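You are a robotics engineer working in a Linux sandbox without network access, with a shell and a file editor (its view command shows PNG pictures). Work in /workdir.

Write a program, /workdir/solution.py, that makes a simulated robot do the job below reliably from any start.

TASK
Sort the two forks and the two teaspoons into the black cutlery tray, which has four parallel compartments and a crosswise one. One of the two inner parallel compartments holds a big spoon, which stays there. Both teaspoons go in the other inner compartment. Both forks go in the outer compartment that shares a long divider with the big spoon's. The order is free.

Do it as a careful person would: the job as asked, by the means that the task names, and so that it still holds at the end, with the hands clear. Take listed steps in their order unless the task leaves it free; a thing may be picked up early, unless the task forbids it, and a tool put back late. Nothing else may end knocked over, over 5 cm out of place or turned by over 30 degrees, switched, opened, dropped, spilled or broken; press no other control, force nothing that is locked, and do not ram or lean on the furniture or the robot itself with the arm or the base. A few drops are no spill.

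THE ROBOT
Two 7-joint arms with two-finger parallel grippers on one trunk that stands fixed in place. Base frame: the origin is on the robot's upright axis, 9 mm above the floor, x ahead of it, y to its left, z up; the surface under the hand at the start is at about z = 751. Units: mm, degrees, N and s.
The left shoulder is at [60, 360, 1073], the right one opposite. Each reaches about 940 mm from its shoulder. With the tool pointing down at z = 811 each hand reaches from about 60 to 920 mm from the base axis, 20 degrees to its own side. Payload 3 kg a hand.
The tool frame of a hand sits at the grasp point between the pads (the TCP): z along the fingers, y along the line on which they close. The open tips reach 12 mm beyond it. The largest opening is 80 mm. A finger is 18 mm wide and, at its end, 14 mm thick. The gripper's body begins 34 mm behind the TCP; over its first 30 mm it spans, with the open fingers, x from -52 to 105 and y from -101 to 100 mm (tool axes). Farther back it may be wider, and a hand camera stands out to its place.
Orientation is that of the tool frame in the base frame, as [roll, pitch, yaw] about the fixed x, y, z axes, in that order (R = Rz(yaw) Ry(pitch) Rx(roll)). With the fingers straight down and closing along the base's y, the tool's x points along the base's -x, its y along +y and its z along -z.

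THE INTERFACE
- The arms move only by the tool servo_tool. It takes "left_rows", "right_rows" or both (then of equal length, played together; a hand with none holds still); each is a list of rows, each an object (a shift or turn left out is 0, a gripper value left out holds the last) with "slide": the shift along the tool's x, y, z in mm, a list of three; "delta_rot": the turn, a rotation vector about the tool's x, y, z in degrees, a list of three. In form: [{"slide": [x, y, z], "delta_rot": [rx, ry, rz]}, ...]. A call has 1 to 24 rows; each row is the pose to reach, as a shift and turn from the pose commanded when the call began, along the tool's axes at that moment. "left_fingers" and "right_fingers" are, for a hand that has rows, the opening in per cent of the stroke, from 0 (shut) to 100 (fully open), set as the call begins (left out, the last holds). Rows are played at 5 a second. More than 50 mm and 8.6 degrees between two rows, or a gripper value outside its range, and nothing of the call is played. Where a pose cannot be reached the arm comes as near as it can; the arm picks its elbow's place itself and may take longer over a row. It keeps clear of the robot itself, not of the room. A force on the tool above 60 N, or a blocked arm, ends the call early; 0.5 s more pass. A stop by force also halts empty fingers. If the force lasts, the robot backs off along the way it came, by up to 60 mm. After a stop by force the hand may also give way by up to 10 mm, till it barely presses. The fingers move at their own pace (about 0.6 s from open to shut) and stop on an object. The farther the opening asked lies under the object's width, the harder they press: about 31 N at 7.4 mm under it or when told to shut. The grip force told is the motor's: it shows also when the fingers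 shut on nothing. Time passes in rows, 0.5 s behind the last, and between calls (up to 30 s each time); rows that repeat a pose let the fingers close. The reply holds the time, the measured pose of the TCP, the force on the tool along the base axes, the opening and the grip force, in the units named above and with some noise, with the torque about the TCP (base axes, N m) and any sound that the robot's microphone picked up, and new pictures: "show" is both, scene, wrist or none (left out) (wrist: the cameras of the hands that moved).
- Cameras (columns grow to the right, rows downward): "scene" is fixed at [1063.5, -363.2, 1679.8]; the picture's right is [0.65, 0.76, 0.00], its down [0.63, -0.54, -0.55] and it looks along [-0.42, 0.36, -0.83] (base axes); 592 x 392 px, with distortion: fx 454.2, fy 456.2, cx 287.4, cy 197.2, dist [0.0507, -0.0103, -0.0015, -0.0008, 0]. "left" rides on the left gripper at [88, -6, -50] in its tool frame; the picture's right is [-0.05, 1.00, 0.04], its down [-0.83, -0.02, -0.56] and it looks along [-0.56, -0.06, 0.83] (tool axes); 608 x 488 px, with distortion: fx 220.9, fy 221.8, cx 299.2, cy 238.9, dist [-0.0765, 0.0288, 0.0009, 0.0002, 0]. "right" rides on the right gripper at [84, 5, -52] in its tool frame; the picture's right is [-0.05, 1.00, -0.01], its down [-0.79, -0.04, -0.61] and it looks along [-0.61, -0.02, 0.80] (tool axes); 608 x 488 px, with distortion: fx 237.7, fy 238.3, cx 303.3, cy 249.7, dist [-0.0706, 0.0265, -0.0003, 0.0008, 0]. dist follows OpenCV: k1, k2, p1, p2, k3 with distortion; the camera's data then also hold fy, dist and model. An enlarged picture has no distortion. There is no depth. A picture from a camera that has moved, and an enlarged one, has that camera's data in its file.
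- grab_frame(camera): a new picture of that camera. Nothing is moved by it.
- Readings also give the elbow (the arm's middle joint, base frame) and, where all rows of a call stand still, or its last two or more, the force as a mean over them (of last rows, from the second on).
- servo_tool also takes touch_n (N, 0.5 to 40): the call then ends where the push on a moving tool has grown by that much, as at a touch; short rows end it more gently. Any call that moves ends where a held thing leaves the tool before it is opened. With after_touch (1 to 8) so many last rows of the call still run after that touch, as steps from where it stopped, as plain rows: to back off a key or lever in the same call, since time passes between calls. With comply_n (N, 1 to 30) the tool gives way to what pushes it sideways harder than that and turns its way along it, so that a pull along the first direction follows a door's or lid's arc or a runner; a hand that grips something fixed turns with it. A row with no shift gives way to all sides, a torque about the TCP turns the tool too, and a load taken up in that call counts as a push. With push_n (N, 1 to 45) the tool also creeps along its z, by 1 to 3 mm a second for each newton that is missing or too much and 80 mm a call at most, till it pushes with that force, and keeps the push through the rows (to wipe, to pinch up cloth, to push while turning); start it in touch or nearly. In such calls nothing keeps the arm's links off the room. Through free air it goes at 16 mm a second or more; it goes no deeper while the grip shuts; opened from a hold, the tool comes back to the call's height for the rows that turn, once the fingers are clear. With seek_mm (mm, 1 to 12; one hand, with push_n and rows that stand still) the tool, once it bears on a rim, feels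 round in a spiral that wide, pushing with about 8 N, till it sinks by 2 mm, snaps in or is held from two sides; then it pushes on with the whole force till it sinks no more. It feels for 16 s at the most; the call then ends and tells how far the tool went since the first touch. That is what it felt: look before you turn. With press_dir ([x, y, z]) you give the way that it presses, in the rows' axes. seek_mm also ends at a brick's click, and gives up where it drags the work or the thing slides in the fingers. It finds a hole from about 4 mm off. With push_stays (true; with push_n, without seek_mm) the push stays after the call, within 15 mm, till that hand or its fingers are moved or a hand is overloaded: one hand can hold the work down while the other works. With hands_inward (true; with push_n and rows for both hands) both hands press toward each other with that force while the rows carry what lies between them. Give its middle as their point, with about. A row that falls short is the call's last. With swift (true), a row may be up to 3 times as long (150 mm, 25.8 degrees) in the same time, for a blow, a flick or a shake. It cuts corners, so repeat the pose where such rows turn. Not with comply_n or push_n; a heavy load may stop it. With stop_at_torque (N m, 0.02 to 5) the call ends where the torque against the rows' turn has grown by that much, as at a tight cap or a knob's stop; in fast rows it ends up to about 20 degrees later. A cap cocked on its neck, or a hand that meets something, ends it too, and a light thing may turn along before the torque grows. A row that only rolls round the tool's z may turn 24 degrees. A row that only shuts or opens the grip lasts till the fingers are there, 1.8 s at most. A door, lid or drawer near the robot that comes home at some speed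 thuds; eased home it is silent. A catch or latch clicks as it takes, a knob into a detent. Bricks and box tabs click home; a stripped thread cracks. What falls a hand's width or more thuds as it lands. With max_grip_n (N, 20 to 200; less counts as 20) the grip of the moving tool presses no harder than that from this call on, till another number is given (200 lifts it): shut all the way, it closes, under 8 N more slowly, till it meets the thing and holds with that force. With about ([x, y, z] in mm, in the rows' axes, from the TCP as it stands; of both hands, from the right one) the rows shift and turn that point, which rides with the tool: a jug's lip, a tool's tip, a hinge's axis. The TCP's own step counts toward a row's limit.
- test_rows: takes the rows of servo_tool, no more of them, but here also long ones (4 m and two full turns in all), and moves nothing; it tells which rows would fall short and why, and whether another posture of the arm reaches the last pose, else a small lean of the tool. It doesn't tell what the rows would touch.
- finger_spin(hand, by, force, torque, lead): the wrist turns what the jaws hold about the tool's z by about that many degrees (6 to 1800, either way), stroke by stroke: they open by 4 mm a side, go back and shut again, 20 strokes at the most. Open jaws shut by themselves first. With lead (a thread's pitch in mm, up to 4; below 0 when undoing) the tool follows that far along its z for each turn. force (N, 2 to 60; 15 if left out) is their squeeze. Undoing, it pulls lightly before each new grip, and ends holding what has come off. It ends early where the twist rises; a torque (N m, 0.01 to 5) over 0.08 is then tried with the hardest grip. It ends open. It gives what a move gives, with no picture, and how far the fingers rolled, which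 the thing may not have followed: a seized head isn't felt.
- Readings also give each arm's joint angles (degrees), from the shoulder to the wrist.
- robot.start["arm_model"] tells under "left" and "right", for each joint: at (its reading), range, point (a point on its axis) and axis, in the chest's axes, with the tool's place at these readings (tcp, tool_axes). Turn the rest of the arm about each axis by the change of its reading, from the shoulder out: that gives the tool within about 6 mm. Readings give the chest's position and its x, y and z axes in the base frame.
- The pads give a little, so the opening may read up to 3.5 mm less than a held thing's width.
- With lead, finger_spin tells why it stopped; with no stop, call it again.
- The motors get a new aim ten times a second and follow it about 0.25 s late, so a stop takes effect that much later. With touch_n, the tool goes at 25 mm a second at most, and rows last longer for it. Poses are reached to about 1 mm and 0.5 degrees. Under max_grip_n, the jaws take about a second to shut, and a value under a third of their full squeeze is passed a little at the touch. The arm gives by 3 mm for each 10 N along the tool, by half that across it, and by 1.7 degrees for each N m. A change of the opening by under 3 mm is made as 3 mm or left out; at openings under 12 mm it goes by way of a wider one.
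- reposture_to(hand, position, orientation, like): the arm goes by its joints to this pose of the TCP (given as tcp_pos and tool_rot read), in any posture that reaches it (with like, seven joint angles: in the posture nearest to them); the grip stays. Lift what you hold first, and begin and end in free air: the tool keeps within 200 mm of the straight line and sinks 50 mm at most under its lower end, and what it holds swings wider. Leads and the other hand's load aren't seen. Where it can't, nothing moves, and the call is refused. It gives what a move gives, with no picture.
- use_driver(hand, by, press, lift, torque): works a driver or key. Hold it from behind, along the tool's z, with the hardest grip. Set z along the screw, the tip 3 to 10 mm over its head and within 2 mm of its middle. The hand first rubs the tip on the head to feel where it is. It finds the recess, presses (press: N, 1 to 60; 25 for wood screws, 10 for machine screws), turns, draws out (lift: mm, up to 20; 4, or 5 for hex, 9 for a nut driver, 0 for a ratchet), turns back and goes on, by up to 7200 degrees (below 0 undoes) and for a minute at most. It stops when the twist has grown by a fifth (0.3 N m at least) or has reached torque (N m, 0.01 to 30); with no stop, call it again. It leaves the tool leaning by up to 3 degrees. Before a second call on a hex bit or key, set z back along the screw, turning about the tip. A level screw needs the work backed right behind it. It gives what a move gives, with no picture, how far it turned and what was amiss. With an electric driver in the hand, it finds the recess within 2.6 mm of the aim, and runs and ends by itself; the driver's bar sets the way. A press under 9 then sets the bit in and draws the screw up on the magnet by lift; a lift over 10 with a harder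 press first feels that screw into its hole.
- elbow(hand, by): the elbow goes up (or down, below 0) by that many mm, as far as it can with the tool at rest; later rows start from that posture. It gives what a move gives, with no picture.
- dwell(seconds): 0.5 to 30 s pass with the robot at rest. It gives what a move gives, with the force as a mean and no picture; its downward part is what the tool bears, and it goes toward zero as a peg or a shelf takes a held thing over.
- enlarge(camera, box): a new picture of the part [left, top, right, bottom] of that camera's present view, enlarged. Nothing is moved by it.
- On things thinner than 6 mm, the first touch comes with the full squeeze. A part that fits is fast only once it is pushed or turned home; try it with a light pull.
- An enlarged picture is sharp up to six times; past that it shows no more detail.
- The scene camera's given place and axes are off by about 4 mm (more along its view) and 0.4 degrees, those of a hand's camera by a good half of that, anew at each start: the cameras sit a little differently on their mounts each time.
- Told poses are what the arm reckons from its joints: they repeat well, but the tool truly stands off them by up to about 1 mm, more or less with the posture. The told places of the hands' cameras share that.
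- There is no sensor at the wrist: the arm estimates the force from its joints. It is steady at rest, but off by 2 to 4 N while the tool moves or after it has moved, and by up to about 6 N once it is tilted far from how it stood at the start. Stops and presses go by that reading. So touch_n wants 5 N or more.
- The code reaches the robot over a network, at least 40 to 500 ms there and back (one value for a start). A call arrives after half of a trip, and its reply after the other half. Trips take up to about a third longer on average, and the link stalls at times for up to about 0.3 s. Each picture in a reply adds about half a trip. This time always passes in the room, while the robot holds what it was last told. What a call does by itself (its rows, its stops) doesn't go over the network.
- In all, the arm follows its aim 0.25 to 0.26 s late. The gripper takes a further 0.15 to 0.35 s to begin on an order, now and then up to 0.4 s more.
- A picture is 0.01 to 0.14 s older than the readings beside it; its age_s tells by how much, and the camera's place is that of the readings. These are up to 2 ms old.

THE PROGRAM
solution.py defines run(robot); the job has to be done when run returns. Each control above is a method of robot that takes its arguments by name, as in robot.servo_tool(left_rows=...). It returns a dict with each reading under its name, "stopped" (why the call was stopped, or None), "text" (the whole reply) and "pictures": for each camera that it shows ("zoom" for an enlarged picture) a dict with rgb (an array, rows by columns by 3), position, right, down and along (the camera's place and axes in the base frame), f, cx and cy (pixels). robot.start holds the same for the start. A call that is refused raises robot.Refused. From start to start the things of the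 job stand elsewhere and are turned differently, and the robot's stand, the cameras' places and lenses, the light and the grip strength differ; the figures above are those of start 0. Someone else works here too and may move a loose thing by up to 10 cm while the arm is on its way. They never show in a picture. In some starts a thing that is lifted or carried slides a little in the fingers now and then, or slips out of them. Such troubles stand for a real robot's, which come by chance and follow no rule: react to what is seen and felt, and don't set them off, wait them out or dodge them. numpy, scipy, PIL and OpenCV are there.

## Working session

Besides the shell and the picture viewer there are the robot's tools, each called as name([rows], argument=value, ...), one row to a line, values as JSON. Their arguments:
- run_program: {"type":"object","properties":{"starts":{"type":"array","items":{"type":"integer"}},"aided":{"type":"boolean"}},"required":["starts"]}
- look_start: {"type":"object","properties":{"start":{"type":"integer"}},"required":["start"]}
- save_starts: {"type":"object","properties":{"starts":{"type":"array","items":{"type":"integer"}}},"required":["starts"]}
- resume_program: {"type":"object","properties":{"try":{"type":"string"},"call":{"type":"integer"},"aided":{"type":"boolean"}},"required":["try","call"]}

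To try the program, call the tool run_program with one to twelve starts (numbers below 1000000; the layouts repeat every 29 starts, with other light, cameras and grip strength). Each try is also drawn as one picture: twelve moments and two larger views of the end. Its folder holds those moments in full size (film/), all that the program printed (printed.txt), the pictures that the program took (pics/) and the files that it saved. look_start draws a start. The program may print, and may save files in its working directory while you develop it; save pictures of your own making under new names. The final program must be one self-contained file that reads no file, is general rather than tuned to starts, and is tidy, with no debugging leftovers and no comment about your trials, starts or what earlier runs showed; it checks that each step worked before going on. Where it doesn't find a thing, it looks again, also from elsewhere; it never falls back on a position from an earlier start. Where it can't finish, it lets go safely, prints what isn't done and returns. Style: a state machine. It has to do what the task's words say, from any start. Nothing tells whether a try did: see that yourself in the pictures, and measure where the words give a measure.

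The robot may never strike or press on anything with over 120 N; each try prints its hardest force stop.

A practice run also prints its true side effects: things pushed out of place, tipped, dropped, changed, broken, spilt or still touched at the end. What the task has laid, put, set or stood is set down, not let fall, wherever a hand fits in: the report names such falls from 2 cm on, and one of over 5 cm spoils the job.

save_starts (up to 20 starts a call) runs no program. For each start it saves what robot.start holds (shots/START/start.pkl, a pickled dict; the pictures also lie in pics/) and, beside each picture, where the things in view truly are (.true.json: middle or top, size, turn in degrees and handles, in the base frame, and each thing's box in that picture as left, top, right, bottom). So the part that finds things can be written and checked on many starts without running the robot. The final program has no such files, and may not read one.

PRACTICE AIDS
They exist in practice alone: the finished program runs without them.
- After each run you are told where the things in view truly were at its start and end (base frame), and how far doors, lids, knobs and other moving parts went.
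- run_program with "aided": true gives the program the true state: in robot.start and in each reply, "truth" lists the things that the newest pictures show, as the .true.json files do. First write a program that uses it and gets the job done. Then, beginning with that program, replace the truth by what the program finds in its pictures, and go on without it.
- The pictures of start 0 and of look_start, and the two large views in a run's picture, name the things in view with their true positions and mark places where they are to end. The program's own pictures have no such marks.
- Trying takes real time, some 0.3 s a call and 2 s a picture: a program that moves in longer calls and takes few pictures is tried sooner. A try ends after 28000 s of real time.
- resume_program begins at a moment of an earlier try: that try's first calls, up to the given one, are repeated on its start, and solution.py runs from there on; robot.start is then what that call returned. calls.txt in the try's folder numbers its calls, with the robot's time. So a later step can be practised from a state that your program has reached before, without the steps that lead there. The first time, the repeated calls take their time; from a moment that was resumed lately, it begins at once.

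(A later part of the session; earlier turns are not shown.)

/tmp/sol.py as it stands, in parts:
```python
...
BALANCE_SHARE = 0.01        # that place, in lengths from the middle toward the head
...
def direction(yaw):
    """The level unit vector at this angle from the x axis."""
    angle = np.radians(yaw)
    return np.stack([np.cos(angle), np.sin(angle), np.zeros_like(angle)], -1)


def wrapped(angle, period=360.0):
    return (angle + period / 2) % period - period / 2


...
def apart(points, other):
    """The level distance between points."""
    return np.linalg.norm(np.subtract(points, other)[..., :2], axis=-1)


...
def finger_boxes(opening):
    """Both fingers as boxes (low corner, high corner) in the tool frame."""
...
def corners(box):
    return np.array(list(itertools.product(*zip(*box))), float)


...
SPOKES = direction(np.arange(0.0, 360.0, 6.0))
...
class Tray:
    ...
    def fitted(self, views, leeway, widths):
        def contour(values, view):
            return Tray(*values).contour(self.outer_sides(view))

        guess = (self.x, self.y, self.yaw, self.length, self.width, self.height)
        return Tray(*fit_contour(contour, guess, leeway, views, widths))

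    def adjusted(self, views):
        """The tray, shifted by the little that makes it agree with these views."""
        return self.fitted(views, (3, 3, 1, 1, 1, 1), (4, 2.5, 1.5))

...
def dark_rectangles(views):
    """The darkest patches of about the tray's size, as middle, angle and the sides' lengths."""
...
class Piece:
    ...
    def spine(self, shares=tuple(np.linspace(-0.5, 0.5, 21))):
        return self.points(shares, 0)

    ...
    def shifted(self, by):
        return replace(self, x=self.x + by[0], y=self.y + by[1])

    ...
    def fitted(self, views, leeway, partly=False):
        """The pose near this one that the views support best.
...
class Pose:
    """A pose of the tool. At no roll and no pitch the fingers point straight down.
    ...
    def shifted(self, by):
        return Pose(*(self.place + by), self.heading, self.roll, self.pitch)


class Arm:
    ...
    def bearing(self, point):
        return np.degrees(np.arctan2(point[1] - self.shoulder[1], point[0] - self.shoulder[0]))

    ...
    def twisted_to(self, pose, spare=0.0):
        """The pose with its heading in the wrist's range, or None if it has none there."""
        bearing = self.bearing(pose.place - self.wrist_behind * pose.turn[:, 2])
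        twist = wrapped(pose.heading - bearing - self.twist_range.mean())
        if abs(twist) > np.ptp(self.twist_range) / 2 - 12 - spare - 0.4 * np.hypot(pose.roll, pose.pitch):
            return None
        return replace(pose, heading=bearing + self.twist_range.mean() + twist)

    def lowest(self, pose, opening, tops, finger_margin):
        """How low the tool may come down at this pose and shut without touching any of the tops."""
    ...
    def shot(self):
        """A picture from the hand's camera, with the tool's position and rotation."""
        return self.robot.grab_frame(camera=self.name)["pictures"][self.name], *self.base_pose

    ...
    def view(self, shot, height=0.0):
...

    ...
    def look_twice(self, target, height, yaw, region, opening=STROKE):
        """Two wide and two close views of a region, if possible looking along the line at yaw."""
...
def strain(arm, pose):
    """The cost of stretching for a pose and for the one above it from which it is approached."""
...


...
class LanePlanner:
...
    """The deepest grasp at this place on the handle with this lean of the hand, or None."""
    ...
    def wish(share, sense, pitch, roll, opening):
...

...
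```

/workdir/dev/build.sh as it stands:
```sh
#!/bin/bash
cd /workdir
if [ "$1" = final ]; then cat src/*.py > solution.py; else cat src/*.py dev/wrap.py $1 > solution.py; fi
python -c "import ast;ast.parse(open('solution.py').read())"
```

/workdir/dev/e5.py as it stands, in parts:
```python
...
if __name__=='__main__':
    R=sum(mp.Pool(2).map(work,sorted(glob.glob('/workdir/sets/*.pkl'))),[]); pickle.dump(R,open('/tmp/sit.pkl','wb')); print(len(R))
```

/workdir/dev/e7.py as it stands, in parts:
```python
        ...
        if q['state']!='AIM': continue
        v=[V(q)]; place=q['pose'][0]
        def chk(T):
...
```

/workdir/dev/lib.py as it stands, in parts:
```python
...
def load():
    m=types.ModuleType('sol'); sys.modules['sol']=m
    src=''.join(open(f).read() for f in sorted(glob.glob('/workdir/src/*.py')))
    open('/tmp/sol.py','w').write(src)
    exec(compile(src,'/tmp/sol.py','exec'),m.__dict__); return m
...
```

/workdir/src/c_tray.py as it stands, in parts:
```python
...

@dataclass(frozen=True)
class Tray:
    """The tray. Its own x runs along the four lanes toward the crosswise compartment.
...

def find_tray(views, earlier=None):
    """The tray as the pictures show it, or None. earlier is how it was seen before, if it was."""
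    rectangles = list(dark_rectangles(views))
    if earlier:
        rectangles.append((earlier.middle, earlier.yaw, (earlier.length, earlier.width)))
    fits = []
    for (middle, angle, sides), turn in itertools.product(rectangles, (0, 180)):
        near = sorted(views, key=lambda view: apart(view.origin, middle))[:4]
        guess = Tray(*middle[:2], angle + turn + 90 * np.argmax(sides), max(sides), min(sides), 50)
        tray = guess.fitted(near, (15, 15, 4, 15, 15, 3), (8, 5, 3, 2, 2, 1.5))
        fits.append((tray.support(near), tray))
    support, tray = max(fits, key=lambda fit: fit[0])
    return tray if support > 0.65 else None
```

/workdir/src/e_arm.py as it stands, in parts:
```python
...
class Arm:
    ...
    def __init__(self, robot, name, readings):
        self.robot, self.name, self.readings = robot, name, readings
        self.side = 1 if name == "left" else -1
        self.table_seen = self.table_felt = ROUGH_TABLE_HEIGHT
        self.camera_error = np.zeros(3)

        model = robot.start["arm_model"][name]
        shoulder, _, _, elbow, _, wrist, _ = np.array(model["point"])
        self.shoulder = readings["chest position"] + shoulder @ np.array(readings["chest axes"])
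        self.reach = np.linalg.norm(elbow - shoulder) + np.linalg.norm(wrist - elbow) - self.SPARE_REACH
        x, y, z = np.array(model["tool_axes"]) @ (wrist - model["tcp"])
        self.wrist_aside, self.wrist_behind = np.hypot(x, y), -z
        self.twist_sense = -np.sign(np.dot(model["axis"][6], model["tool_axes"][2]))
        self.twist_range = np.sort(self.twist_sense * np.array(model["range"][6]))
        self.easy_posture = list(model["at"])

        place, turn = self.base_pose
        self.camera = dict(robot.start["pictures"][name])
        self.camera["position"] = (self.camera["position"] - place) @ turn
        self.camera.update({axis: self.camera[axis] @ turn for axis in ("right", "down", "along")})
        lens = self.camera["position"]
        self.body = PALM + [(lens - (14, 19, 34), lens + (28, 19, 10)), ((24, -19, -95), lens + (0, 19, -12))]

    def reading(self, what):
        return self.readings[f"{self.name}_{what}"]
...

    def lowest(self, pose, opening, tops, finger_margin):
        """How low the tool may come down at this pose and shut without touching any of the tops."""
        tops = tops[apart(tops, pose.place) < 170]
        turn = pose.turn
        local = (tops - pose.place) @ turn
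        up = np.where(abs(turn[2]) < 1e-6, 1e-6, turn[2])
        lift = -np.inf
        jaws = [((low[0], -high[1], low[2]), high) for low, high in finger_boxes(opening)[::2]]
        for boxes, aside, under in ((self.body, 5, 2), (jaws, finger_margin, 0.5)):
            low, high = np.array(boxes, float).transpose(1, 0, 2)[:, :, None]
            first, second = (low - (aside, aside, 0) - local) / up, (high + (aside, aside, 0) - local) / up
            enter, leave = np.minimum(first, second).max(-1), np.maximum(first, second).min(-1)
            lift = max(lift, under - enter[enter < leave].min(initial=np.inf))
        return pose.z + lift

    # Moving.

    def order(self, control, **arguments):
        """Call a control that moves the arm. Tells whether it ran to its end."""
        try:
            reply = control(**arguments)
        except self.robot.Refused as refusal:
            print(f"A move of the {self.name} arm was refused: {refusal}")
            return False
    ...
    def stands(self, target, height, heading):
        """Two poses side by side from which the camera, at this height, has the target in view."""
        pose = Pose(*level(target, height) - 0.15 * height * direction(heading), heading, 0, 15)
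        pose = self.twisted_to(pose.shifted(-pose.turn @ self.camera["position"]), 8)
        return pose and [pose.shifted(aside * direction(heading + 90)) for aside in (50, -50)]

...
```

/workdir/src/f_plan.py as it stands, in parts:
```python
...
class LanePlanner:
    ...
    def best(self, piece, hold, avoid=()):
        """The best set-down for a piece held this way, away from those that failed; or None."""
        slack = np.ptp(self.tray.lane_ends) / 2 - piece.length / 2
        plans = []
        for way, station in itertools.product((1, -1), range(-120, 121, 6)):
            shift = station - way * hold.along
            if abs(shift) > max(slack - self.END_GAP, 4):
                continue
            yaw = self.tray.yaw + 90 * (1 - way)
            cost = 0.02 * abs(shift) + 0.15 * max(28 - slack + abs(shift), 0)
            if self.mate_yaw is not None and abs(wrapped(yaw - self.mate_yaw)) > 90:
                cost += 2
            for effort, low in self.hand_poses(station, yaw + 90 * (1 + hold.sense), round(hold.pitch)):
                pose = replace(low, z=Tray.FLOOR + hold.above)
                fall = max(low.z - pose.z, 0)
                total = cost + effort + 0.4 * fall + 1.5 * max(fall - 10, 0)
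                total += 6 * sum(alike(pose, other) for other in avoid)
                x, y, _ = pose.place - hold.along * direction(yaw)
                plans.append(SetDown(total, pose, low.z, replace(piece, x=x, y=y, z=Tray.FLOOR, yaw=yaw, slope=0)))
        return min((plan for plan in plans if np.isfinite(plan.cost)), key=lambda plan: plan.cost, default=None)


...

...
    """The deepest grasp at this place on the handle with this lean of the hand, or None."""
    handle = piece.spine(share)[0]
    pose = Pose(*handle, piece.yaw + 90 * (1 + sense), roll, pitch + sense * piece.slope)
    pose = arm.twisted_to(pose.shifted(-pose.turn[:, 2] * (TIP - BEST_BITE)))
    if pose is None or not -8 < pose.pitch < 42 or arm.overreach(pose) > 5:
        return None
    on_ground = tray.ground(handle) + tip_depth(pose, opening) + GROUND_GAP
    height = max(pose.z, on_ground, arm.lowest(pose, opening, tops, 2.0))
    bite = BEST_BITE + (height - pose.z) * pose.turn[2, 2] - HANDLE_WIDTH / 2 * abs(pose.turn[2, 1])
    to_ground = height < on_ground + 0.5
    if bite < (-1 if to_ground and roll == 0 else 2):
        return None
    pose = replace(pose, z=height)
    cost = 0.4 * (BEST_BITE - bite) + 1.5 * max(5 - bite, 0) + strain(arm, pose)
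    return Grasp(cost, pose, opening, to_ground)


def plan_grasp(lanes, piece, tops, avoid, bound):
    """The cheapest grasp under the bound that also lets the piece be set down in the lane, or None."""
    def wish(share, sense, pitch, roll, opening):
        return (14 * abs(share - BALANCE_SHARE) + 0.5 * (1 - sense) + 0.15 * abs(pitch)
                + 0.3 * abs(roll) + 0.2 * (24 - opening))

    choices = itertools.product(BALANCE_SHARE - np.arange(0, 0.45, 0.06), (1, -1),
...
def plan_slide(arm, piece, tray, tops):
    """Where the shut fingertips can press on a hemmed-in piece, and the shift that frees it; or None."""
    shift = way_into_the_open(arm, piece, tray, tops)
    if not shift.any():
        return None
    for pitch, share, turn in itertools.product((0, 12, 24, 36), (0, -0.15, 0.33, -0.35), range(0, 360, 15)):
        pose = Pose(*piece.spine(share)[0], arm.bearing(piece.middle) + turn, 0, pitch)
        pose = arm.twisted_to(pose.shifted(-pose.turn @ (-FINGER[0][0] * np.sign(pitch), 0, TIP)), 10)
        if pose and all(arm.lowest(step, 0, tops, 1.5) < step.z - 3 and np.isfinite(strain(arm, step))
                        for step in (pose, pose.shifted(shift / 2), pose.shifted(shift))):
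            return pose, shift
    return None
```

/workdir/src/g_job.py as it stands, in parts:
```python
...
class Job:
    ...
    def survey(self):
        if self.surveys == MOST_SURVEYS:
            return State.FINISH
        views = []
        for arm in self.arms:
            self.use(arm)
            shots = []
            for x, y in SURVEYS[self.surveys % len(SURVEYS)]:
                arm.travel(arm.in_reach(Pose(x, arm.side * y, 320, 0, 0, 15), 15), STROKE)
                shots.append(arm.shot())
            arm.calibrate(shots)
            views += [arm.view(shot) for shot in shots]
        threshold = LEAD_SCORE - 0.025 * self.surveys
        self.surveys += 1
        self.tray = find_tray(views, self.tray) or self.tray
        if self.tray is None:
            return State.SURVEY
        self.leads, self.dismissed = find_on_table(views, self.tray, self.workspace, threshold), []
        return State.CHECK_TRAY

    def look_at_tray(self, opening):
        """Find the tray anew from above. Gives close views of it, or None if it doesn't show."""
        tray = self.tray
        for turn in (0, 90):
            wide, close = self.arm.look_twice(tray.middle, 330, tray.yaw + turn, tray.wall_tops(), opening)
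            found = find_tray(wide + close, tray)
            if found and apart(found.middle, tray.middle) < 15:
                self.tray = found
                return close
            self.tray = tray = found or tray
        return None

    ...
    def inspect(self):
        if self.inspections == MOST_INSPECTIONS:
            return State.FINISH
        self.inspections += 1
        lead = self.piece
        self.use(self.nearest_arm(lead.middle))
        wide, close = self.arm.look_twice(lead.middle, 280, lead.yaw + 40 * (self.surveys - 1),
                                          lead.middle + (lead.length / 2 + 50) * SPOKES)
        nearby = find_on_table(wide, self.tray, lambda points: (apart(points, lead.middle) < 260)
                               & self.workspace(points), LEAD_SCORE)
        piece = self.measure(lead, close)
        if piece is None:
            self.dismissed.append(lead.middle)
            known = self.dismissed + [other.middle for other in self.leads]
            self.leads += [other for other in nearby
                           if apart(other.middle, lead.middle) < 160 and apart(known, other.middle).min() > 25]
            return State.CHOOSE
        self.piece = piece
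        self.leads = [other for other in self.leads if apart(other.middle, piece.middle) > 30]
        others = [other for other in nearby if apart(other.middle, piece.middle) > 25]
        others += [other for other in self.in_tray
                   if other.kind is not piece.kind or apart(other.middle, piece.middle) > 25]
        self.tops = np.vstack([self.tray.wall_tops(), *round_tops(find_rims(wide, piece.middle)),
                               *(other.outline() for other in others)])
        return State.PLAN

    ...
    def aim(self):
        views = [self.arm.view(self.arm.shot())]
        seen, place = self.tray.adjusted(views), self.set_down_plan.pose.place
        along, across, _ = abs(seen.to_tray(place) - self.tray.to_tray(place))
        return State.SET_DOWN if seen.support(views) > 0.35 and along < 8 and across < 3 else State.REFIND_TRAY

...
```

View /workdir/view/a.png

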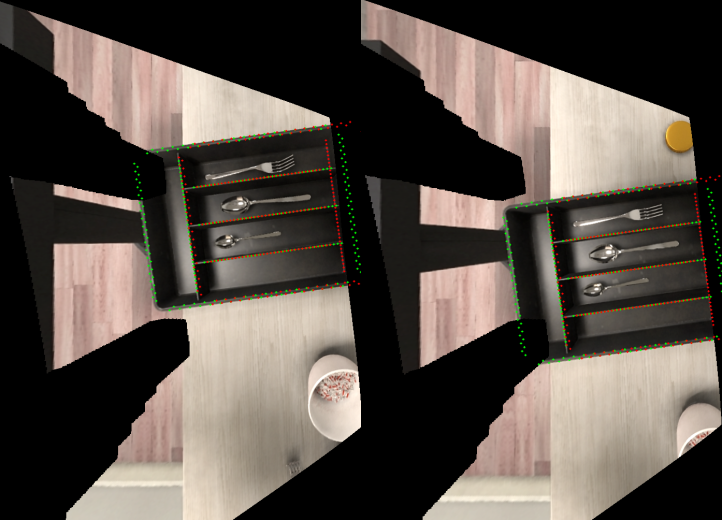

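```bash
cd /workdir && cat > dev/ed.py <<'E'
def sub(f,a,b):
    f='/workdir/src/'+{'a':'a_head','b':'b_view','c':'c_tray','d':'d_piece','e':'e_arm','f':'f_plan','g':'g_job'}[f]+'.py'
    s=open(f).read(); assert s.count(a)==1,(f,a,s.count(a)); open(f,'w').write(s.replace(a,b))
def between(f,a,z,b):
    "replace from a up to (not including) z; z=None: to the end"
    f='/workdir/src/'+{'a':'a_head','b':'b_view','c':'c_tray','d':'d_piece','e':'e_arm','f':'f_plan','g':'g_job'}[f]+'.py'
    s=open(f).read(); assert s.count(a)==1,(f,a,s.count(a)); i=s.index(a); j=s.index(z,i) if z else len(s); open(f,'w').write(s[:i]+b+s[j:])
E
cd dev && python - <<'E'
from ed import *
between('c','def find_tray(',None,'''def nearest_views(views, point):
    return sorted(views, key=lambda view: apart(view.origin, point))[:4]


def find_tray(views, known=None):
    """The tray as the pictures show it, or None.

    A known tray is looked for at its old place first, and keeps its size and its rough direction.
    """
    def fit(guess, leeway):
        near = nearest_views(views, guess.middle)
        tray = guess.fitted(near, leeway, (8, 5, 3, 2, 2, 1.5))
        return tray.support(near), tray

    if known:
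        near = nearest_views(views, known.middle)
        tray = known.adjusted(near)
        if tray.support(near) > TRAY_SUPPORT:
            return tray
    fits = []
    for middle, angle, sides in dark_rectangles(views):
        if known:
            guess = replace(known, x=middle[0], y=middle[1], yaw=known.yaw + wrapped(angle - known.yaw, 90))
            fits.append(fit(guess, (15, 15, 4, 2, 2, 1.5)))
            continue
        for turn in (0, 180):
            guess = Tray(*middle[:2], angle + turn + 90 * np.argmax(sides), max(sides), min(sides), 50)
            fits.append(fit(guess, (15, 15, 4, 15, 15, 3)))
    support, tray = max(fits, key=lambda pair: pair[0])
    return tray if support > TRAY_SUPPORT else None


''')
sub('c','''@dataclass(frozen=True)
class Tray:''','''TRAY_SUPPORT = 0.65  # from here on, a fitted tray is the real one


@dataclass(frozen=True)
class Tray:''')
sub('e','- 0.15 * height * direction(heading), heading, 0, 15)','- 0.12 * height * direction(heading), heading, 0, 18)')
# jaws: tips keep a margin, the sloping backs may graze
between('e','    def lowest(','    # Moving.','''    def lowest(self, pose, opening, tops, margin):
        """How low the tool may come down at this pose and shut, clear of the table and the tops.

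        margin is the room to be left beside the fingers' sloping backs.
        """
        turn = pose.turn
        local = (tops[apart(tops, pose.place) < 170] - pose.place) @ turn
        up = np.where(abs(turn[2]) < 1e-6, 1e-6, turn[2])
        lift = 8 - pose.z - (self.body_corners @ up).min()
        tips, *backs = [((low[0], -high[1], low[2]), high) for low, high in finger_boxes(opening)[::2]]
        for boxes, aside, under in ((self.body, 5, 2), ([tips], 2, 0.5), (backs, margin, 0.5)):
            low, high = np.array(boxes, float).transpose(1, 0, 2)[:, :, None]
            first, second = (low - (aside, aside, 0) - local) / up, (high + (aside, aside, 0) - local) / up
            enter, leave = np.minimum(first, second).max(-1), np.maximum(first, second).min(-1)
            lift = max(lift, under - enter[enter < leave].min(initial=np.inf))
        return pose.z + lift

''')
sub('e','''lens + (0, 19, -12))]
''','''lens + (0, 19, -12))]
        self.body_corners = np.vstack([corners(box) for box in self.body])
''')
sub('f','''def grasp_at(arm, piece, tray, tops, share, sense, pitch, roll, opening):
    """The deepest grasp at this place on the handle with this lean of the hand, or None."""
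    handle = piece.spine(share)[0]
''','''def grasp_at(arm, piece, tray, tops, share, sense, pitch, roll, jaws):
    """The deepest grasp at this place on the handle with this lean of the hand, or None.

    jaws holds the opening, and by how much its middle lies beside the handle.
    """
    opening, aside = jaws
    handle = piece.spine(share)[0] + aside * direction(piece.yaw + 90)
''')
sub('f','arm.lowest(pose, opening, tops, 2.0))','arm.lowest(pose, opening, tops, 2.0 if opening > 15 else -1.0))')
sub('f','''    def wish(share, sense, pitch, roll, opening):
        return (14 * abs(share - BALANCE_SHARE) + 0.5 * (1 - sense) + 0.15 * abs(pitch)
                + 0.3 * abs(roll) + 0.2 * (24 - opening))
''','''    def wish(share, sense, pitch, roll, jaws):
        return (14 * abs(share - BALANCE_SHARE) + 0.5 * (1 - sense) + 0.15 * abs(pitch)
                + 0.3 * abs(roll) + 0.2 * (24 - jaws[0]) + 1.5 * abs(jaws[1]))
''')
sub('f','''(1, -1),
                                (-20, -6, 0, 6, 12, 18, 24, 32), (0, 4, -4, 8, -8, 12, -12, 17, -17), (24, 14))''','''(1, -1),
                                (-20, -6, 0, 6, 12, 18, 24, 32), (0, 4, -4, 8, -8, 12, -12, 17, -17),
                                ((24, 0), (14, 0), (12.5, 2), (12.5, -2)))''')
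between('f','    for pitch, share, turn in itertools.product((0, 12, 24, 36)',None,'''    leans = sorted(itertools.product((0, 12, -12, 24, -24), (0, 12, -12, 24, 36)), key=np.linalg.norm)
    tips = np.vstack([corners(box) for box in finger_boxes(0)[:2]])
    for lean, share, turn in itertools.product(leans, (0, -0.15, 0.33, -0.35), range(0, 360, 15)):
        pose = Pose(*piece.spine(share)[0], arm.bearing(piece.middle) + turn, *lean)
        ends = tips @ pose.turn.T
        pose = arm.twisted_to(pose.shifted(-ends[ends[:, 2] < ends[:, 2].min() + 0.1].mean(0)), 5)
        if pose and all(np.isfinite(strain(arm, step)) and arm.lowest(step, 0, tops, 1.5) < step.z - 3
                        for step in (pose, pose.shifted(shift / 2), pose.shifted(shift))):
            return pose, shift
    return None


''')
sub('g','''        self.tray = find_tray(views, self.tray) or self.tray
''','''        self.tray = find_tray(views, self.tray if self.lanes else None) or self.tray
''')
sub('g','tray.middle, 330,','tray.middle, 370,')
sub('g','''        wide, close = self.arm.look_twice(lead.middle, 280, lead.yaw + 40 * (self.surveys - 1),
                                          lead.middle + (lead.length / 2 + 50) * SPOKES)''','''        wide, close = self.arm.look_twice(lead.middle, 280, lead.yaw + 10 * self.surveys - 10, lead.middle + 155 * SPOKES)''')
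sub('g','''        views = [self.arm.view(self.arm.shot())]
        seen, place''','''        views = [self.arm.view(self.arm.shot(), self.tray.height)]
        seen, place''')
E
export OMP_NUM_THREADS=1 OPENBLAS_NUM_THREADS=1; sed -i 's/v=\[V(q)\]/v=[V(q,T.height)]/' e7.py; python e7.py; sed -i "s#glob.glob('/workdir/sets/\*.pkl'))),\[\]); pickle#glob.glob('/workdir/sets/'+sys.argv[1]+'.pkl'))),pickle.load(open('/tmp/sit.pkl','rb'))); pickle#" e5.py; python e5.py '010_start[24]'; python tp2.py
```

```text
[[0.46 0.46 0.49 0.49 0.5  0.5  0.52 0.54 0.56 0.56 0.57 0.64 0.65 0.66 0.67 0.67 0.68 0.68 0.71 0.71 0.72 0.73 0.74 0.75 0.75 0.76 0.79 0.8  0.8  0.8  0.8
  0.81 0.81 0.81 0.82 0.82 0.82 0.83 0.83 0.85 0.85 0.86 0.86 0.87 0.87 0.88 0.89 0.9 ]
 [0.02 0.03 0.04 0.04 0.05 0.06 0.07 0.07 0.08 0.08 0.09 0.09 0.1  0.12 0.15 0.17 0.19 0.19 0.2  0.2  0.21 0.22 0.23 0.23 0.23 0.24 0.25 0.28 0.35 0.36 0.38
  0.43 0.45 0.48 0.48 0.52 0.52 0.55 0.57 0.63 0.77 0.85 0.94 1.04 1.05 1.59 1.72 1.93]
 [0.03 0.1  0.12 0.14 0.18 0.18 0.19 0.2  0.2  0.21 0.23 0.24 0.25 0.28 0.28 0.3  0.3  0.31 0.31 0.35 0.38 0.38 0.4  0.4  0.49 0.56 0.57 0.61 0.62 0.62 0.68
  0.72 0.75 0.81 0.81 0.84 0.85 0.87 0.88 0.89 1.   1.07 1.1  1.15 1.17 1.27 1.51 1.72]]
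[(0.89, 26.0, -1.0), (0.88, 47.0, 1.0), (0.87, 43.0, -0.0), (0.87, 23.0, -0.0), (0.86, 58.0, 1.0), (0.84, 38.0, 4.0), (0.83, 31.0, 1.0), (0.83, -47.0, -1.0), (0.82, -32.0, 3.0), (0.81, 27.0, -2.0), (0.81, -27.0, 1.0), (0.8, 51.0, -2.0)] 1440
72
4 SLIDE [-34. -46.] p0 5s
2 SLIDE [-67. -60.] p24 10s
4 SLIDE [-34. -46.] p0 5s
4 SLIDE [-45. -78.] p0 3s
12 l0 c3/1 s2 z14 p0 r0 o24 R0 f1 5s
6 l3 c23/11 s-60 z14 p0 r0 o24 R-10 f8 3s
6 l3 c23/11 s-60 z14 p0 r0 o24 R-10 f8 3s
12 l0 c1/1 s2 z14 p0 r0 o24 R0 f1 4s
17 l3 c20/2 s-79 z14 p6 r0 o24 R0 f5 3s
4 l3 c18/3 s2 z20 p0 r17 o14 R0 f-5 3s
4 l3 c15/1 s-66 z14 p0 r0 o24 R0 f1 2s
13 l3 c15/10 s2 z16 p-6 r-4 o24 R-10 f9 3s
```

View /workdir/view/a.png

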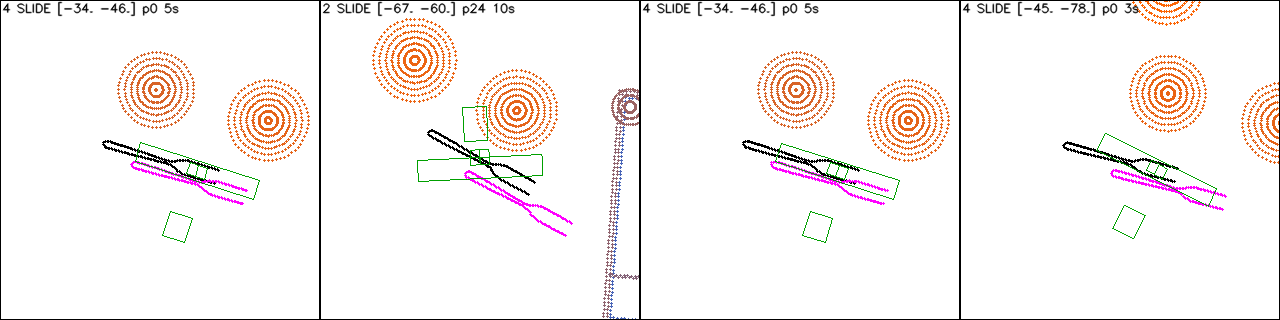

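```bash
cd /workdir && dev/build.sh
```

```text
(no output)
```

run_program(starts=[2,12,33,31,41,3,5,7,16], aided=true)

```text
start 2: the program ran to its end; ended at 467 s after 186 calls; force stops 0; side effects: none; picture: runs/011_start2/film.png
truly, at the start (base frame, mm): fork middle [610.0, 256.0, 776.0], turned -169.0 degrees; cutlery tray top [705.0, -87.0, 770.0], turned 86.0 degrees; fork middle [762.0, 391.0, 776.0], turned -118.0 degrees; teaspoon middle [669.0, -227.0, 773.0], turned -131.0 degrees; cutlery tray top [714.0, 59.0, 770.0], turned 86.0 degrees; teaspoon middle [559.0, -309.0, 773.0], turned -123.0 degrees; red caviar jar lid middle [732.0, -265.0, 771.0], turned -120.0 degrees; spoon middle [710.0, -14.0, 779.0], turned 176.0 degrees; bowl of chopped crab stick middle [844.0, 332.0, 803.0], turned -140.0 degrees; cutlery tray middle [677.0, 24.0, 790.0], turned 86.0 degrees; black caviar jar lid middle [803.0, -435.0, 771.0], turned -115.0 degrees; opened jar of red caviar middle [873.0, -316.0, 793.0], turned -119.0 degrees
truly, at the end (base frame, mm): fork middle [686.0, -87.0, 780.0], turned 176.0 degrees; cutlery tray top [705.0, -87.0, 770.0], turned 86.0 degrees; fork middle [688.0, -84.0, 784.0], turned 175.0 degrees; teaspoon middle [701.0, 61.0, 782.0], turned 172.0 degrees; cutlery tray top [714.0, 59.0, 770.0], turned 86.0 degrees; teaspoon middle [703.0, 62.0, 777.0], turned 176.0 degrees; black caviar jar lid middle [803.0, -435.0, 771.0], turned -115.0 degrees; red caviar jar lid middle [732.0, -265.0, 771.0], turned -120.0 degrees
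ST iagcdT iagc<LOST> iagc<LOST> iagcdT iagcdT i<SLIDE>iagc<LOST> iagcdT F

start 12: the program ran to its end; ended at 422 s after 181 calls; force stops 0; side effects: none; picture: runs/011_start12/film.png
truly, at the start (base frame, mm): fork middle [728.0, 176.0, 767.0], turned 20.0 degrees; cutlery tray top [784.0, -78.0, 760.0], turned 177.0 degrees; fork middle [722.0, 449.0, 767.0], turned 103.0 degrees; teaspoon middle [491.0, -454.0, 763.0], turned -102.0 degrees; cutlery tray top [646.0, -71.0, 760.0], turned 177.0 degrees; teaspoon middle [595.0, -558.0, 763.0], turned 65.0 degrees; black caviar jar lid middle [740.0, -439.0, 760.0], turned -83.0 degrees; bowl of chopped crab stick middle [909.0, 190.0, 792.0], turned -55.0 degrees; red caviar jar lid middle [784.0, -363.0, 760.0], turned -80.0 degrees; cutlery tray middle [679.0, -104.0, 782.0], turned 177.0 degrees; bowl of chopped egg middle [880.0, 349.0, 792.0], turned -139.0 degrees; spoon middle [715.0, -75.0, 769.0], turned -93.0 degrees
truly, at the end (base frame, mm): fork middle [784.0, -80.0, 771.0], turned 87.0 degrees; cutlery tray top [784.0, -78.0, 760.0], turned 177.0 degrees; fork middle [783.0, -80.0, 775.0], turned 87.0 degrees; teaspoon middle [643.0, -71.0, 767.0], turned -93.0 degrees; cutlery tray top [646.0, -71.0, 760.0], turned 177.0 degrees; teaspoon middle [642.0, -72.0, 771.0], turned -94.0 degrees; black caviar jar lid middle [740.0, -439.0, 760.0], turned -83.0 degrees; red caviar jar lid middle [784.0, -363.0, 760.0], turned -80.0 degrees
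ST iagcdT iagcdT iagcdT iagcdT iagcdT iagcdT F

start 33: the program ran to its end; ended at 398 s after 166 calls; force stops 0; side effects: none; picture: runs/011_start33/film.png
truly, at the start (base frame, mm): fork middle [729.0, 298.0, 778.0], turned -36.0 degrees; cutlery tray top [747.0, -77.0, 771.0], turned 82.0 degrees; fork middle [829.0, 530.0, 778.0], turned -106.0 degrees; teaspoon middle [735.0, -361.0, 774.0], turned 165.0 degrees; cutlery tray top [767.0, 61.0, 771.0], turned 82.0 degrees; teaspoon middle [748.0, -472.0, 774.0], turned -157.0 degrees; cutlery tray middle [727.0, 32.0, 792.0], turned 82.0 degrees; bowl of chopped crab stick middle [896.0, 354.0, 803.0], turned -54.0 degrees; spoon middle [757.0, -8.0, 779.0], turned 172.0 degrees; red caviar jar lid middle [855.0, -249.0, 771.0], turned -69.0 degrees; black caviar jar lid middle [874.0, -349.0, 771.0], turned -94.0 degrees
truly, at the end (base frame, mm): fork middle [744.0, -77.0, 789.0], turned -9.0 degrees; cutlery tray top [748.0, -77.0, 771.0], turned 82.0 degrees; fork middle [724.0, -75.0, 782.0], turned 172.0 degrees; teaspoon middle [720.0, 66.0, 778.0], turned 171.0 degrees; cutlery tray top [767.0, 61.0, 771.0], turned 82.0 degrees; teaspoon middle [719.0, 65.0, 782.0], turned 174.0 degrees
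ST i<SLIDE>iagcdT iagi iagcdT iagcdT iagcdT F

start 31: the program ran to its end; ended at 396 s after 143 calls; force stops 0; side effects: none; picture: runs/011_start31/film.png
truly, at the start (base frame, mm): fork middle [610.0, 256.0, 776.0], turned -169.0 degrees; cutlery tray top [705.0, -88.0, 770.0], turned 86.0 degrees; fork middle [763.0, 391.0, 776.0], turned -118.0 degrees; teaspoon middle [669.0, -227.0, 773.0], turned -131.0 degrees; cutlery tray top [714.0, 58.0, 770.0], turned 86.0 degrees; teaspoon middle [559.0, -309.0, 773.0], turned -123.0 degrees; spoon middle [710.0, -15.0, 779.0], turned 176.0 degrees; bowl of chopped crab stick middle [844.0, 332.0, 803.0], turned -140.0 degrees; red caviar jar lid middle [732.0, -265.0, 771.0], turned -120.0 degrees; cutlery tray middle [677.0, 24.0, 790.0], turned 86.0 degrees; bowl of chopped egg middle [920.0, 493.0, 803.0], turned -123.0 degrees
truly, at the end (base frame, mm): fork middle [689.0, -87.0, 780.0], turned 176.0 degrees; cutlery tray top [705.0, -88.0, 770.0], turned 86.0 degrees; fork middle [689.0, -87.0, 784.0], turned 175.0 degrees; teaspoon middle [704.0, 56.0, 781.0], turned -179.0 degrees; cutlery tray top [714.0, 58.0, 770.0], turned 86.0 degrees; teaspoon middle [705.0, 55.0, 777.0], turned 176.0 degrees; black caviar jar lid middle [803.0, -435.0, 771.0], turned -115.0 degrees; red caviar jar lid middle [732.0, -265.0, 771.0], turned -120.0 degrees
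ST iagcdT i<SLIDE>iagcdT iagcdT iagcdT F

start 41: the program ran to its end; ended at 1123 s after 441 calls; force stops 0; side effects: teaspoon tipped; picture: runs/011_start41/film.png
truly, at the start (base frame, mm): fork middle [728.0, 176.0, 767.0], turned 20.0 degrees; cutlery tray top [784.0, -78.0, 760.0], turned 177.0 degrees; fork middle [722.0, 449.0, 767.0], turned 103.0 degrees; teaspoon middle [491.0, -454.0, 763.0], turned -102.0 degrees; cutlery tray top [646.0, -71.0, 760.0], turned 177.0 degrees; teaspoon middle [595.0, -558.0, 763.0], turned 65.0 degrees; cutlery tray middle [679.0, -104.0, 782.0], turned 177.0 degrees; spoon middle [715.0, -75.0, 769.0], turned -93.0 degrees; black caviar jar lid middle [740.0, -440.0, 760.0], turned -83.0 degrees; red caviar jar lid middle [784.0, -363.0, 760.0], turned -80.0 degrees
truly, at the end (base frame, mm): fork middle [781.0, -85.0, 776.0], turned -93.0 degrees; cutlery tray top [784.0, -78.0, 760.0], turned 177.0 degrees; fork middle [790.0, -70.0, 771.0], turned 88.0 degrees; teaspoon middle [644.0, -67.0, 767.0], turned -93.0 degrees; cutlery tray top [645.0, -70.0, 760.0], turned 177.0 degrees; teaspoon middle [637.0, -91.0, 776.0], turned -107.0 degrees; black caviar jar lid middle [740.0, -440.0, 760.0], turned -83.0 degrees; red caviar jar lid middle [784.0, -363.0, 760.0], turned -80.0 degrees
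ST iagc<LOST> iagcdT iagcdT iagcdT iagc<LOST> i iagc<LOST> iagc<LOST> iagc<LOST>T i<SLIDE>T i i<SLIDE>T iagiagiagi<SLIDE>T iagiagiagiagiagiagiagi iagcdT iagcdT iagcdT F

start 3: the program ran to its end; ended at 438 s after 177 calls; force stops 0; side effects: none; picture: runs/011_start3/film.png
truly, at the start (base frame, mm): fork middle [777.0, 272.0, 769.0], turned -22.0 degrees; cutlery tray top [742.0, -69.0, 763.0], turned 80.0 degrees; fork middle [763.0, 526.0, 769.0], turned -58.0 degrees; teaspoon middle [707.0, -202.0, 766.0], turned -107.0 degrees; cutlery tray top [765.0, 64.0, 763.0], turned 80.0 degrees; teaspoon middle [637.0, -369.0, 766.0], turned -161.0 degrees; cutlery tray middle [728.0, 36.0, 783.0], turned 80.0 degrees; spoon middle [753.0, -2.0, 772.0], turned 170.0 degrees; bowl of chopped crab stick middle [994.0, 375.0, 796.0], turned -133.0 degrees
truly, at the end (base frame, mm): fork middle [731.0, -67.0, 773.0], turned 170.0 degrees; cutlery tray top [742.0, -69.0, 763.0], turned 80.0 degrees; fork middle [729.0, -66.0, 777.0], turned 171.0 degrees; teaspoon middle [733.0, 66.0, 773.0], turned 170.0 degrees; cutlery tray top [765.0, 64.0, 763.0], turned 80.0 degrees; teaspoon middle [735.0, 68.0, 770.0], turned 169.0 degrees
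ST iagcdT iagcdT iagcdTST i iagcdT F

start 5: the program ran to its end; ended at 350 s after 155 calls; force stops 0; side effects: none; picture: runs/011_start5/film.png
truly, at the start (base frame, mm): fork middle [619.0, 386.0, 767.0], turned -152.0 degrees; cutlery tray top [553.0, 92.0, 761.0], turned -7.0 degrees; fork middle [534.0, 612.0, 767.0], turned 108.0 degrees; teaspoon middle [656.0, -184.0, 764.0], turned 24.0 degrees; cutlery tray top [691.0, 75.0, 761.0], turned -7.0 degrees; teaspoon middle [636.0, -459.0, 764.0], turned -100.0 degrees; red caviar jar lid middle [800.0, -192.0, 761.0], turned -141.0 degrees; cutlery tray middle [660.0, 111.0, 783.0], turned -7.0 degrees; spoon middle [622.0, 84.0, 770.0], turned 83.0 degrees; opened jar of red caviar middle [892.0, -180.0, 784.0], turned -142.0 degrees; bowl of chopped crab stick middle [883.0, 397.0, 793.0], turned -63.0 degrees; black caviar jar lid middle [823.0, -328.0, 761.0], turned -132.0 degrees; bowl of chopped egg middle [843.0, 547.0, 793.0], turned -109.0 degrees
truly, at the end (base frame, mm): fork middle [555.0, 93.0, 775.0], turned 82.0 degrees; cutlery tray top [553.0, 92.0, 761.0], turned -7.0 degrees; fork middle [552.0, 96.0, 771.0], turned 83.0 degrees; teaspoon middle [689.0, 78.0, 768.0], turned -94.0 degrees; cutlery tray top [691.0, 75.0, 761.0], turned -7.0 degrees; teaspoon middle [689.0, 78.0, 772.0], turned -100.0 degrees; bowl of chopped egg middle [843.0, 547.0, 793.0], turned -109.0 degrees
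ST iagiagcdT iagcdT iagcdT iagcdT F

start 7: the program ran to its end; ended at 315 s after 147 calls; force stops 0; side effects: none; picture: runs/011_start7/film.png
truly, at the start (base frame, mm): fork middle [665.0, 532.0, 776.0], turned 51.0 degrees; cutlery tray top [528.0, 87.0, 769.0], turned 6.0 degrees; fork middle [492.0, 544.0, 776.0], turned 103.0 degrees; teaspoon middle [642.0, -154.0, 772.0], turned 167.0 degrees; cutlery tray top [660.0, 102.0, 769.0], turned 6.0 degrees; teaspoon middle [736.0, -323.0, 772.0], turned 21.0 degrees; spoon middle [594.0, 94.0, 778.0], turned 96.0 degrees; red caviar jar lid middle [802.0, -145.0, 769.0], turned -68.0 degrees; cutlery tray middle [623.0, 133.0, 789.0], turned 6.0 degrees; black caviar jar lid middle [842.0, -226.0, 769.0], turned -93.0 degrees; bowl of chopped crab stick middle [817.0, 451.0, 801.0], turned -42.0 degrees
truly, at the end (base frame, mm): fork middle [524.0, 85.0, 782.0], turned 97.0 degrees; cutlery tray top [527.0, 87.0, 769.0], turned 6.0 degrees; fork middle [534.0, 87.0, 780.0], turned 99.0 degrees; teaspoon middle [656.0, 103.0, 776.0], turned -84.0 degrees; cutlery tray top [659.0, 101.0, 769.0], turned 6.0 degrees; teaspoon middle [660.0, 107.0, 778.0], turned 118.0 degrees; bowl of chopped crab stick middle [817.0, 451.0, 801.0], turned -42.0 degrees
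truly, parts that move: kitchen scale tare button slides from 0 (shut) to 2 (open) mm: -0 at the start, -0 to -0 on the way, -0 at the end
ST iagi iagcdT iagcdT iagcdT iagcdT F

start 16: the program ran to its end; ended at 358 s after 135 calls; force stops 0; side effects: none; picture: runs/011_start16/film.png
truly, at the start (base frame, mm): fork middle [573.0, 263.0, 779.0], turned 29.0 degrees; cutlery tray top [707.0, -98.0, 772.0], turned 95.0 degrees; fork middle [599.0, 513.0, 779.0], turned -50.0 degrees; teaspoon middle [573.0, -317.0, 775.0], turned 89.0 degrees; cutlery tray top [696.0, 46.0, 772.0], turned 95.0 degrees; teaspoon middle [773.0, -340.0, 775.0], turned -96.0 degrees; spoon middle [702.0, -26.0, 781.0], turned -175.0 degrees; red caviar jar lid middle [838.0, -192.0, 772.0], turned -55.0 degrees; cutlery tray middle [667.0, 7.0, 795.0], turned 95.0 degrees; black caviar jar lid middle [853.0, -351.0, 772.0], turned -119.0 degrees
truly, at the end (base frame, mm): fork middle [701.0, -101.0, 787.0], turned -174.0 degrees; cutlery tray top [707.0, -98.0, 772.0], turned 95.0 degrees; fork middle [699.0, -102.0, 783.0], turned -175.0 degrees; teaspoon middle [698.0, 49.0, 779.0], turned -175.0 degrees; cutlery tray top [696.0, 46.0, 772.0], turned 95.0 degrees; teaspoon middle [697.0, 47.0, 783.0], turned -178.0 degrees; bowl of chopped egg middle [835.0, 527.0, 804.0], turned -87.0 degrees
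ST iagcdT iagcdT iagcdT iagcdT F
```

```bash
cd /workdir && n=$(grep -n "LOST" runs/011_start41/trace.txt | tail -1 | cut -d: -f1); tail -n +$((n-3)) runs/011_start41/trace.txt | grep -v "APPROACH\|AIM\|CHOOSE\|found  [0-9]" | grep -v "^   found" | cut -c1-150 | head -90; grep "TRUE teas" runs/011_start41/trace.txt | tail -3; grep -h "TRUE [tf]" runs/01[01]*/trace.txt | awk '$NF>25' | wc -l; grep -A1 -h "LOST" runs/01[01]*/trace.txt | grep TRUE | awk '{printf "%s %s; ", $2,$NF}'; grep -B3 -A1 "SURVEY" runs/011_start3/trace.txt | tail -5 | cut -c1-200
```

```text
170 GRASP r w5.0 odd inf felt-seen -1.0 (0s)
   # 175 STOP the held thing left the tool; the comman [[642.9, -197.0, 855.1]]
173 CARRY r hold 1,15,0,1 c0.0 [645 -71 19 87 0 0] low15 w0.0 (0s)
175 LOST r  (0s)
   TRUE teas [643, -237, 765] a 171.0 tilt 155
175 CHECK_TRAY r  tray 678.4 -102.7 267.0 339.8 294.2 51.3 n[1, 1] (18s)
181 INSPECT r tea(642,-236,-3 a169 s-5 r16 L140 q0.56) (8s)
187 PLAN r [642 -235 20 87 0 0] by [5. 4. 0.] (14s)
   # 190 STOP touch [[642.2, -234.5, 775.9]]
187 SLIDE r  (0s)
   TRUE teas [646, -232, 768] a 168.0 tilt 176
191 CHECK_TRAY r  tray 678.3 -102.7 267.0 339.8 294.3 51.3 n[1, 1] (18s)
198 INSPECT r tea(648,-231,2 a168 s-14 r-1 L138 q0.59) (7s)
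204 PLAN r  (12s)
204 INSPECT r tea(647,-233,1 a171 s-13 r31 L140 q0.58) (7s)
210 PLAN r [645 -230 23 42 0 0] by [ 3. -1.  0.] (16s)
   # 214 STOP touch [[645.3, -230.9, 776.2]]
210 SLIDE r  (0s)
   TRUE teas [649, -232, 768] a 168.0 tilt 176
215 CHECK_TRAY r  tray 678.4 -102.5 267.0 340.5 294.8 50.7 n[1, 1] (18s)
222 INSPECT r tea(651,-232,4 a170 s-13 r16 L138 q0.60) (8s)
228 PLAN r c9.4 [655 -234 21 -10 0 -7] o12.5 False lane 1 (2s)
   # 232 STOP touch [[655.6, -234.0, 784.4]]
231 GRASP r w12.2 odd inf felt-seen -1.0 (0s)
232 INSPECT r tea(650,-231,4 a168 s-11 r6 L141 q0.63) (8s)
239 PLAN r c21.8 [664 -232 25 -12 -4 1] o12.5 False lane 1 (6s)
241 GRASP r w11.5 odd 0.0 felt-seen -1.0 (0s)
245 INSPECT r tea(649,-231,4 a169 s-11 r9 L141 q0.64) (8s)
252 PLAN r c25.5 [663 -232 25 -11 -4 1] o12.5 False lane 1 (6s)
254 GRASP r w11.5 odd 0.0 felt-seen -1.0 (0s)
   TRUE teas [649, -229, 768] a 172.0 tilt 176
258 INSPECT r tea(649,-228,4 a173 s-11 r8 L141 q0.67) (8s)
265 PLAN r [647 -228 27 58 0 0] by [-0. -3.  0.] (4s)
265 SLIDE r  (0s)
   TRUE teas [649, -232, 768] a 172.0 tilt 176
269 CHECK_TRAY r  tray 678.3 -101.9 266.7 340.1 294.5 51.0 n[1, 1] (19s)
276 INSPECT r tea(649,-231,6 a173 s-9 r13 L140 q0.65) (8s)
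282 PLAN r c14.5 [662 -234 24 173 0 15] o12.5 False lane 1 (4s)
   # 286 STOP touch [[662.0, -233.7, 785.0]]
284 GRASP r w12.6 odd 0.0 felt-seen -1.0 (0s)
286 INSPECT r tea(648,-230,5 a173 s-10 r14 L141 q0.65) (8s)
293 PLAN r c17.3 [645 -230 26 173 4 4] o12.5 False lane 1 (6s)
295 GRASP r w11.9 odd 0.0 felt-seen -1.0 (0s)
299 INSPECT r tea(649,-230,5 a173 s-9 r14 L140 q0.65) (8s)
306 PLAN r c17.1 [697 -235 20 -7 0 3] o12.5 False lane 1 (6s)
   # 310 STOP touch [[697.4, -235.3, 781.9]]
309 GRASP r w12.2 odd 0.0 felt-seen -1.0 (0s)
310 INSPECT r tea(649,-231,5 a173 s-12 r9 L141 q0.70) (8s)
317 PLAN r c17.7 [679 -233 26 -7 -4 -6] o12.5 False lane 1 (6s)
319 GRASP r w11.9 odd 0.0 felt-seen -1.0 (0s)
323 INSPECT r tea(649,-229,5 a174 s-12 r10 L140 q0.69) (8s)
330 PLAN r c14.0 [678 -234 23 174 0 12] o12.5 False lane 1 (4s)
   # 334 STOP touch [[677.8, -234.3, 784.5]]
333 GRASP r w13.0 odd 0.0 felt-seen -1.0 (0s)
334 INSPECT r tea(650,-229,2 a173 s-13 r-2 L137 q0.63) (8s)
341 PLAN r c21.8 [679 -235 24 173 0 13] o12.5 False lane 1 (7s)
   # 345 STOP touch [[678.6, -234.5, 784.6]]
343 GRASP r w13.0 odd 0.0 felt-seen -1.0 (0s)
345 INSPECT r tea(650,-229,2 a173 s-14 r-5 L138 q0.64) (8s)
352 PLAN r c23.2 [663 -233 21 173 0 -6] o12.5 False lane 1 (7s)
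   # 356 STOP touch [[663.4, -233.0, 781.0]]
354 GRASP r w12.2 odd 0.0 felt-seen -1.0 (0s)
356 INSPECT r tea(647,-231,-3 a172 s-2 r15 L141 q0.64) (8s)
363 PLAN r  (13s)
363 INSPECT l for(728,175,-0 a20 s0 r0 L187 q0.67) (4s)
371 PLAN l c2.8 [730 176 14 20 0 0] o24 True lane 0 (5s)
   # 375 STOP touch [[729.9, 176.3, 768.3]]
373 GRASP l w5.8 odd inf felt-seen -0.9 (0s)
377 CARRY l hold 2,14,-0,-1 c0.3 [576 -66 18 -93 0 0] low19 w5.8 (0s)
   TRUE fork [576, -61, 853] a -93.0 tilt 2
380 SET_DOWN l  (0s)
   TRUE fork [576, -62, 771] a -94.0 tilt 0
384 CHECK_TRAY l  tray 677.3 -101.9 266.8 340.6 294.6 50.6 n[1, 1] (13s)
390 INSPECT r tea(649,-230,4 a174 s-11 r8 L141 q0.71) (7s)
398 PLAN r c16.5 [645 -231 23 -6 -4 1] o12.5 False lane 1 (6s)
400 GRASP r w5.0 odd inf felt-seen -1.0 (0s)
403 CARRY r hold -1,19,12,1 c0.0 [644 -70 23 87 0 12] low20 w5.0 (0s)
   TRUE teas [644, -71, 863] a -93.0 tilt 171
   # 408 STOP touch [[644.4, -69.8, 787.6]]
406 SET_DOWN r  (0s)
   TRUE teas [644, -67, 767] a -93.0 tilt 18
   TRUE teas [638, -91, 777] a -108.0 tilt 165
410 CHECK_TRAY r  tray 677.5 -101.4 266.4 339.9 294.4 51.0 n[1, 2] (16s)
416 INSPECT r for(576,-60,4 a-94 s-0 r0 L187 q0.74) (7s)
422 PLAN r c5.9 [576 -62 19 86 0 -0] o14 False lane 3 (0s)
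424 GRASP r w6.1 odd inf felt-seen -1.0 (0s)
427 CARRY r hold 2,16,0,1 c2.7 [783 -84 20 86 0 0] low19 w6.1 (0s)
   TRUE fork [784, -84, 852] a -93.0 tilt 0
   # 432 STOP touch [[783.9, -83.3, 782.2]]
430 SET_DOWN r  (0s)
   TRUE teas [644, -71, 863] a -93.0 tilt 171
   TRUE teas [644, -67, 767] a -93.0 tilt 18
   TRUE teas [638, -91, 777] a -108.0 tilt 165
7
teas 0; teas 155;    TRUE teas [736, 70, 770] a 169.0 tilt 5
96 CHECK_TRAY r  tray 727.8 36.0 170.1 344.6 287.3 47.5 n[2, 1] (2s)
   found tea(709,-198,-1 a-105 s-0 r-2 L152 q0.42) tea(921,7,0 a-114 s-1 r4 L145 q0.35) 8.2s
109 SURVEY l [(758.4, [-2.5, 1.7, 3.4]), (758.2, [1.0, -0.5, -0.2])] tray 726.9 35.4 170.3 343.7 286.0 48.7 n[2, 1] (10s)
   found for(731,-67,8 a170 s-0 r-3 L181 q0.77) big(753,-3,3 a170 s1 r-2 L192 q0.69) tea(737,69,5 a169 s1 r1 L139 q0.62) 13.6s
```

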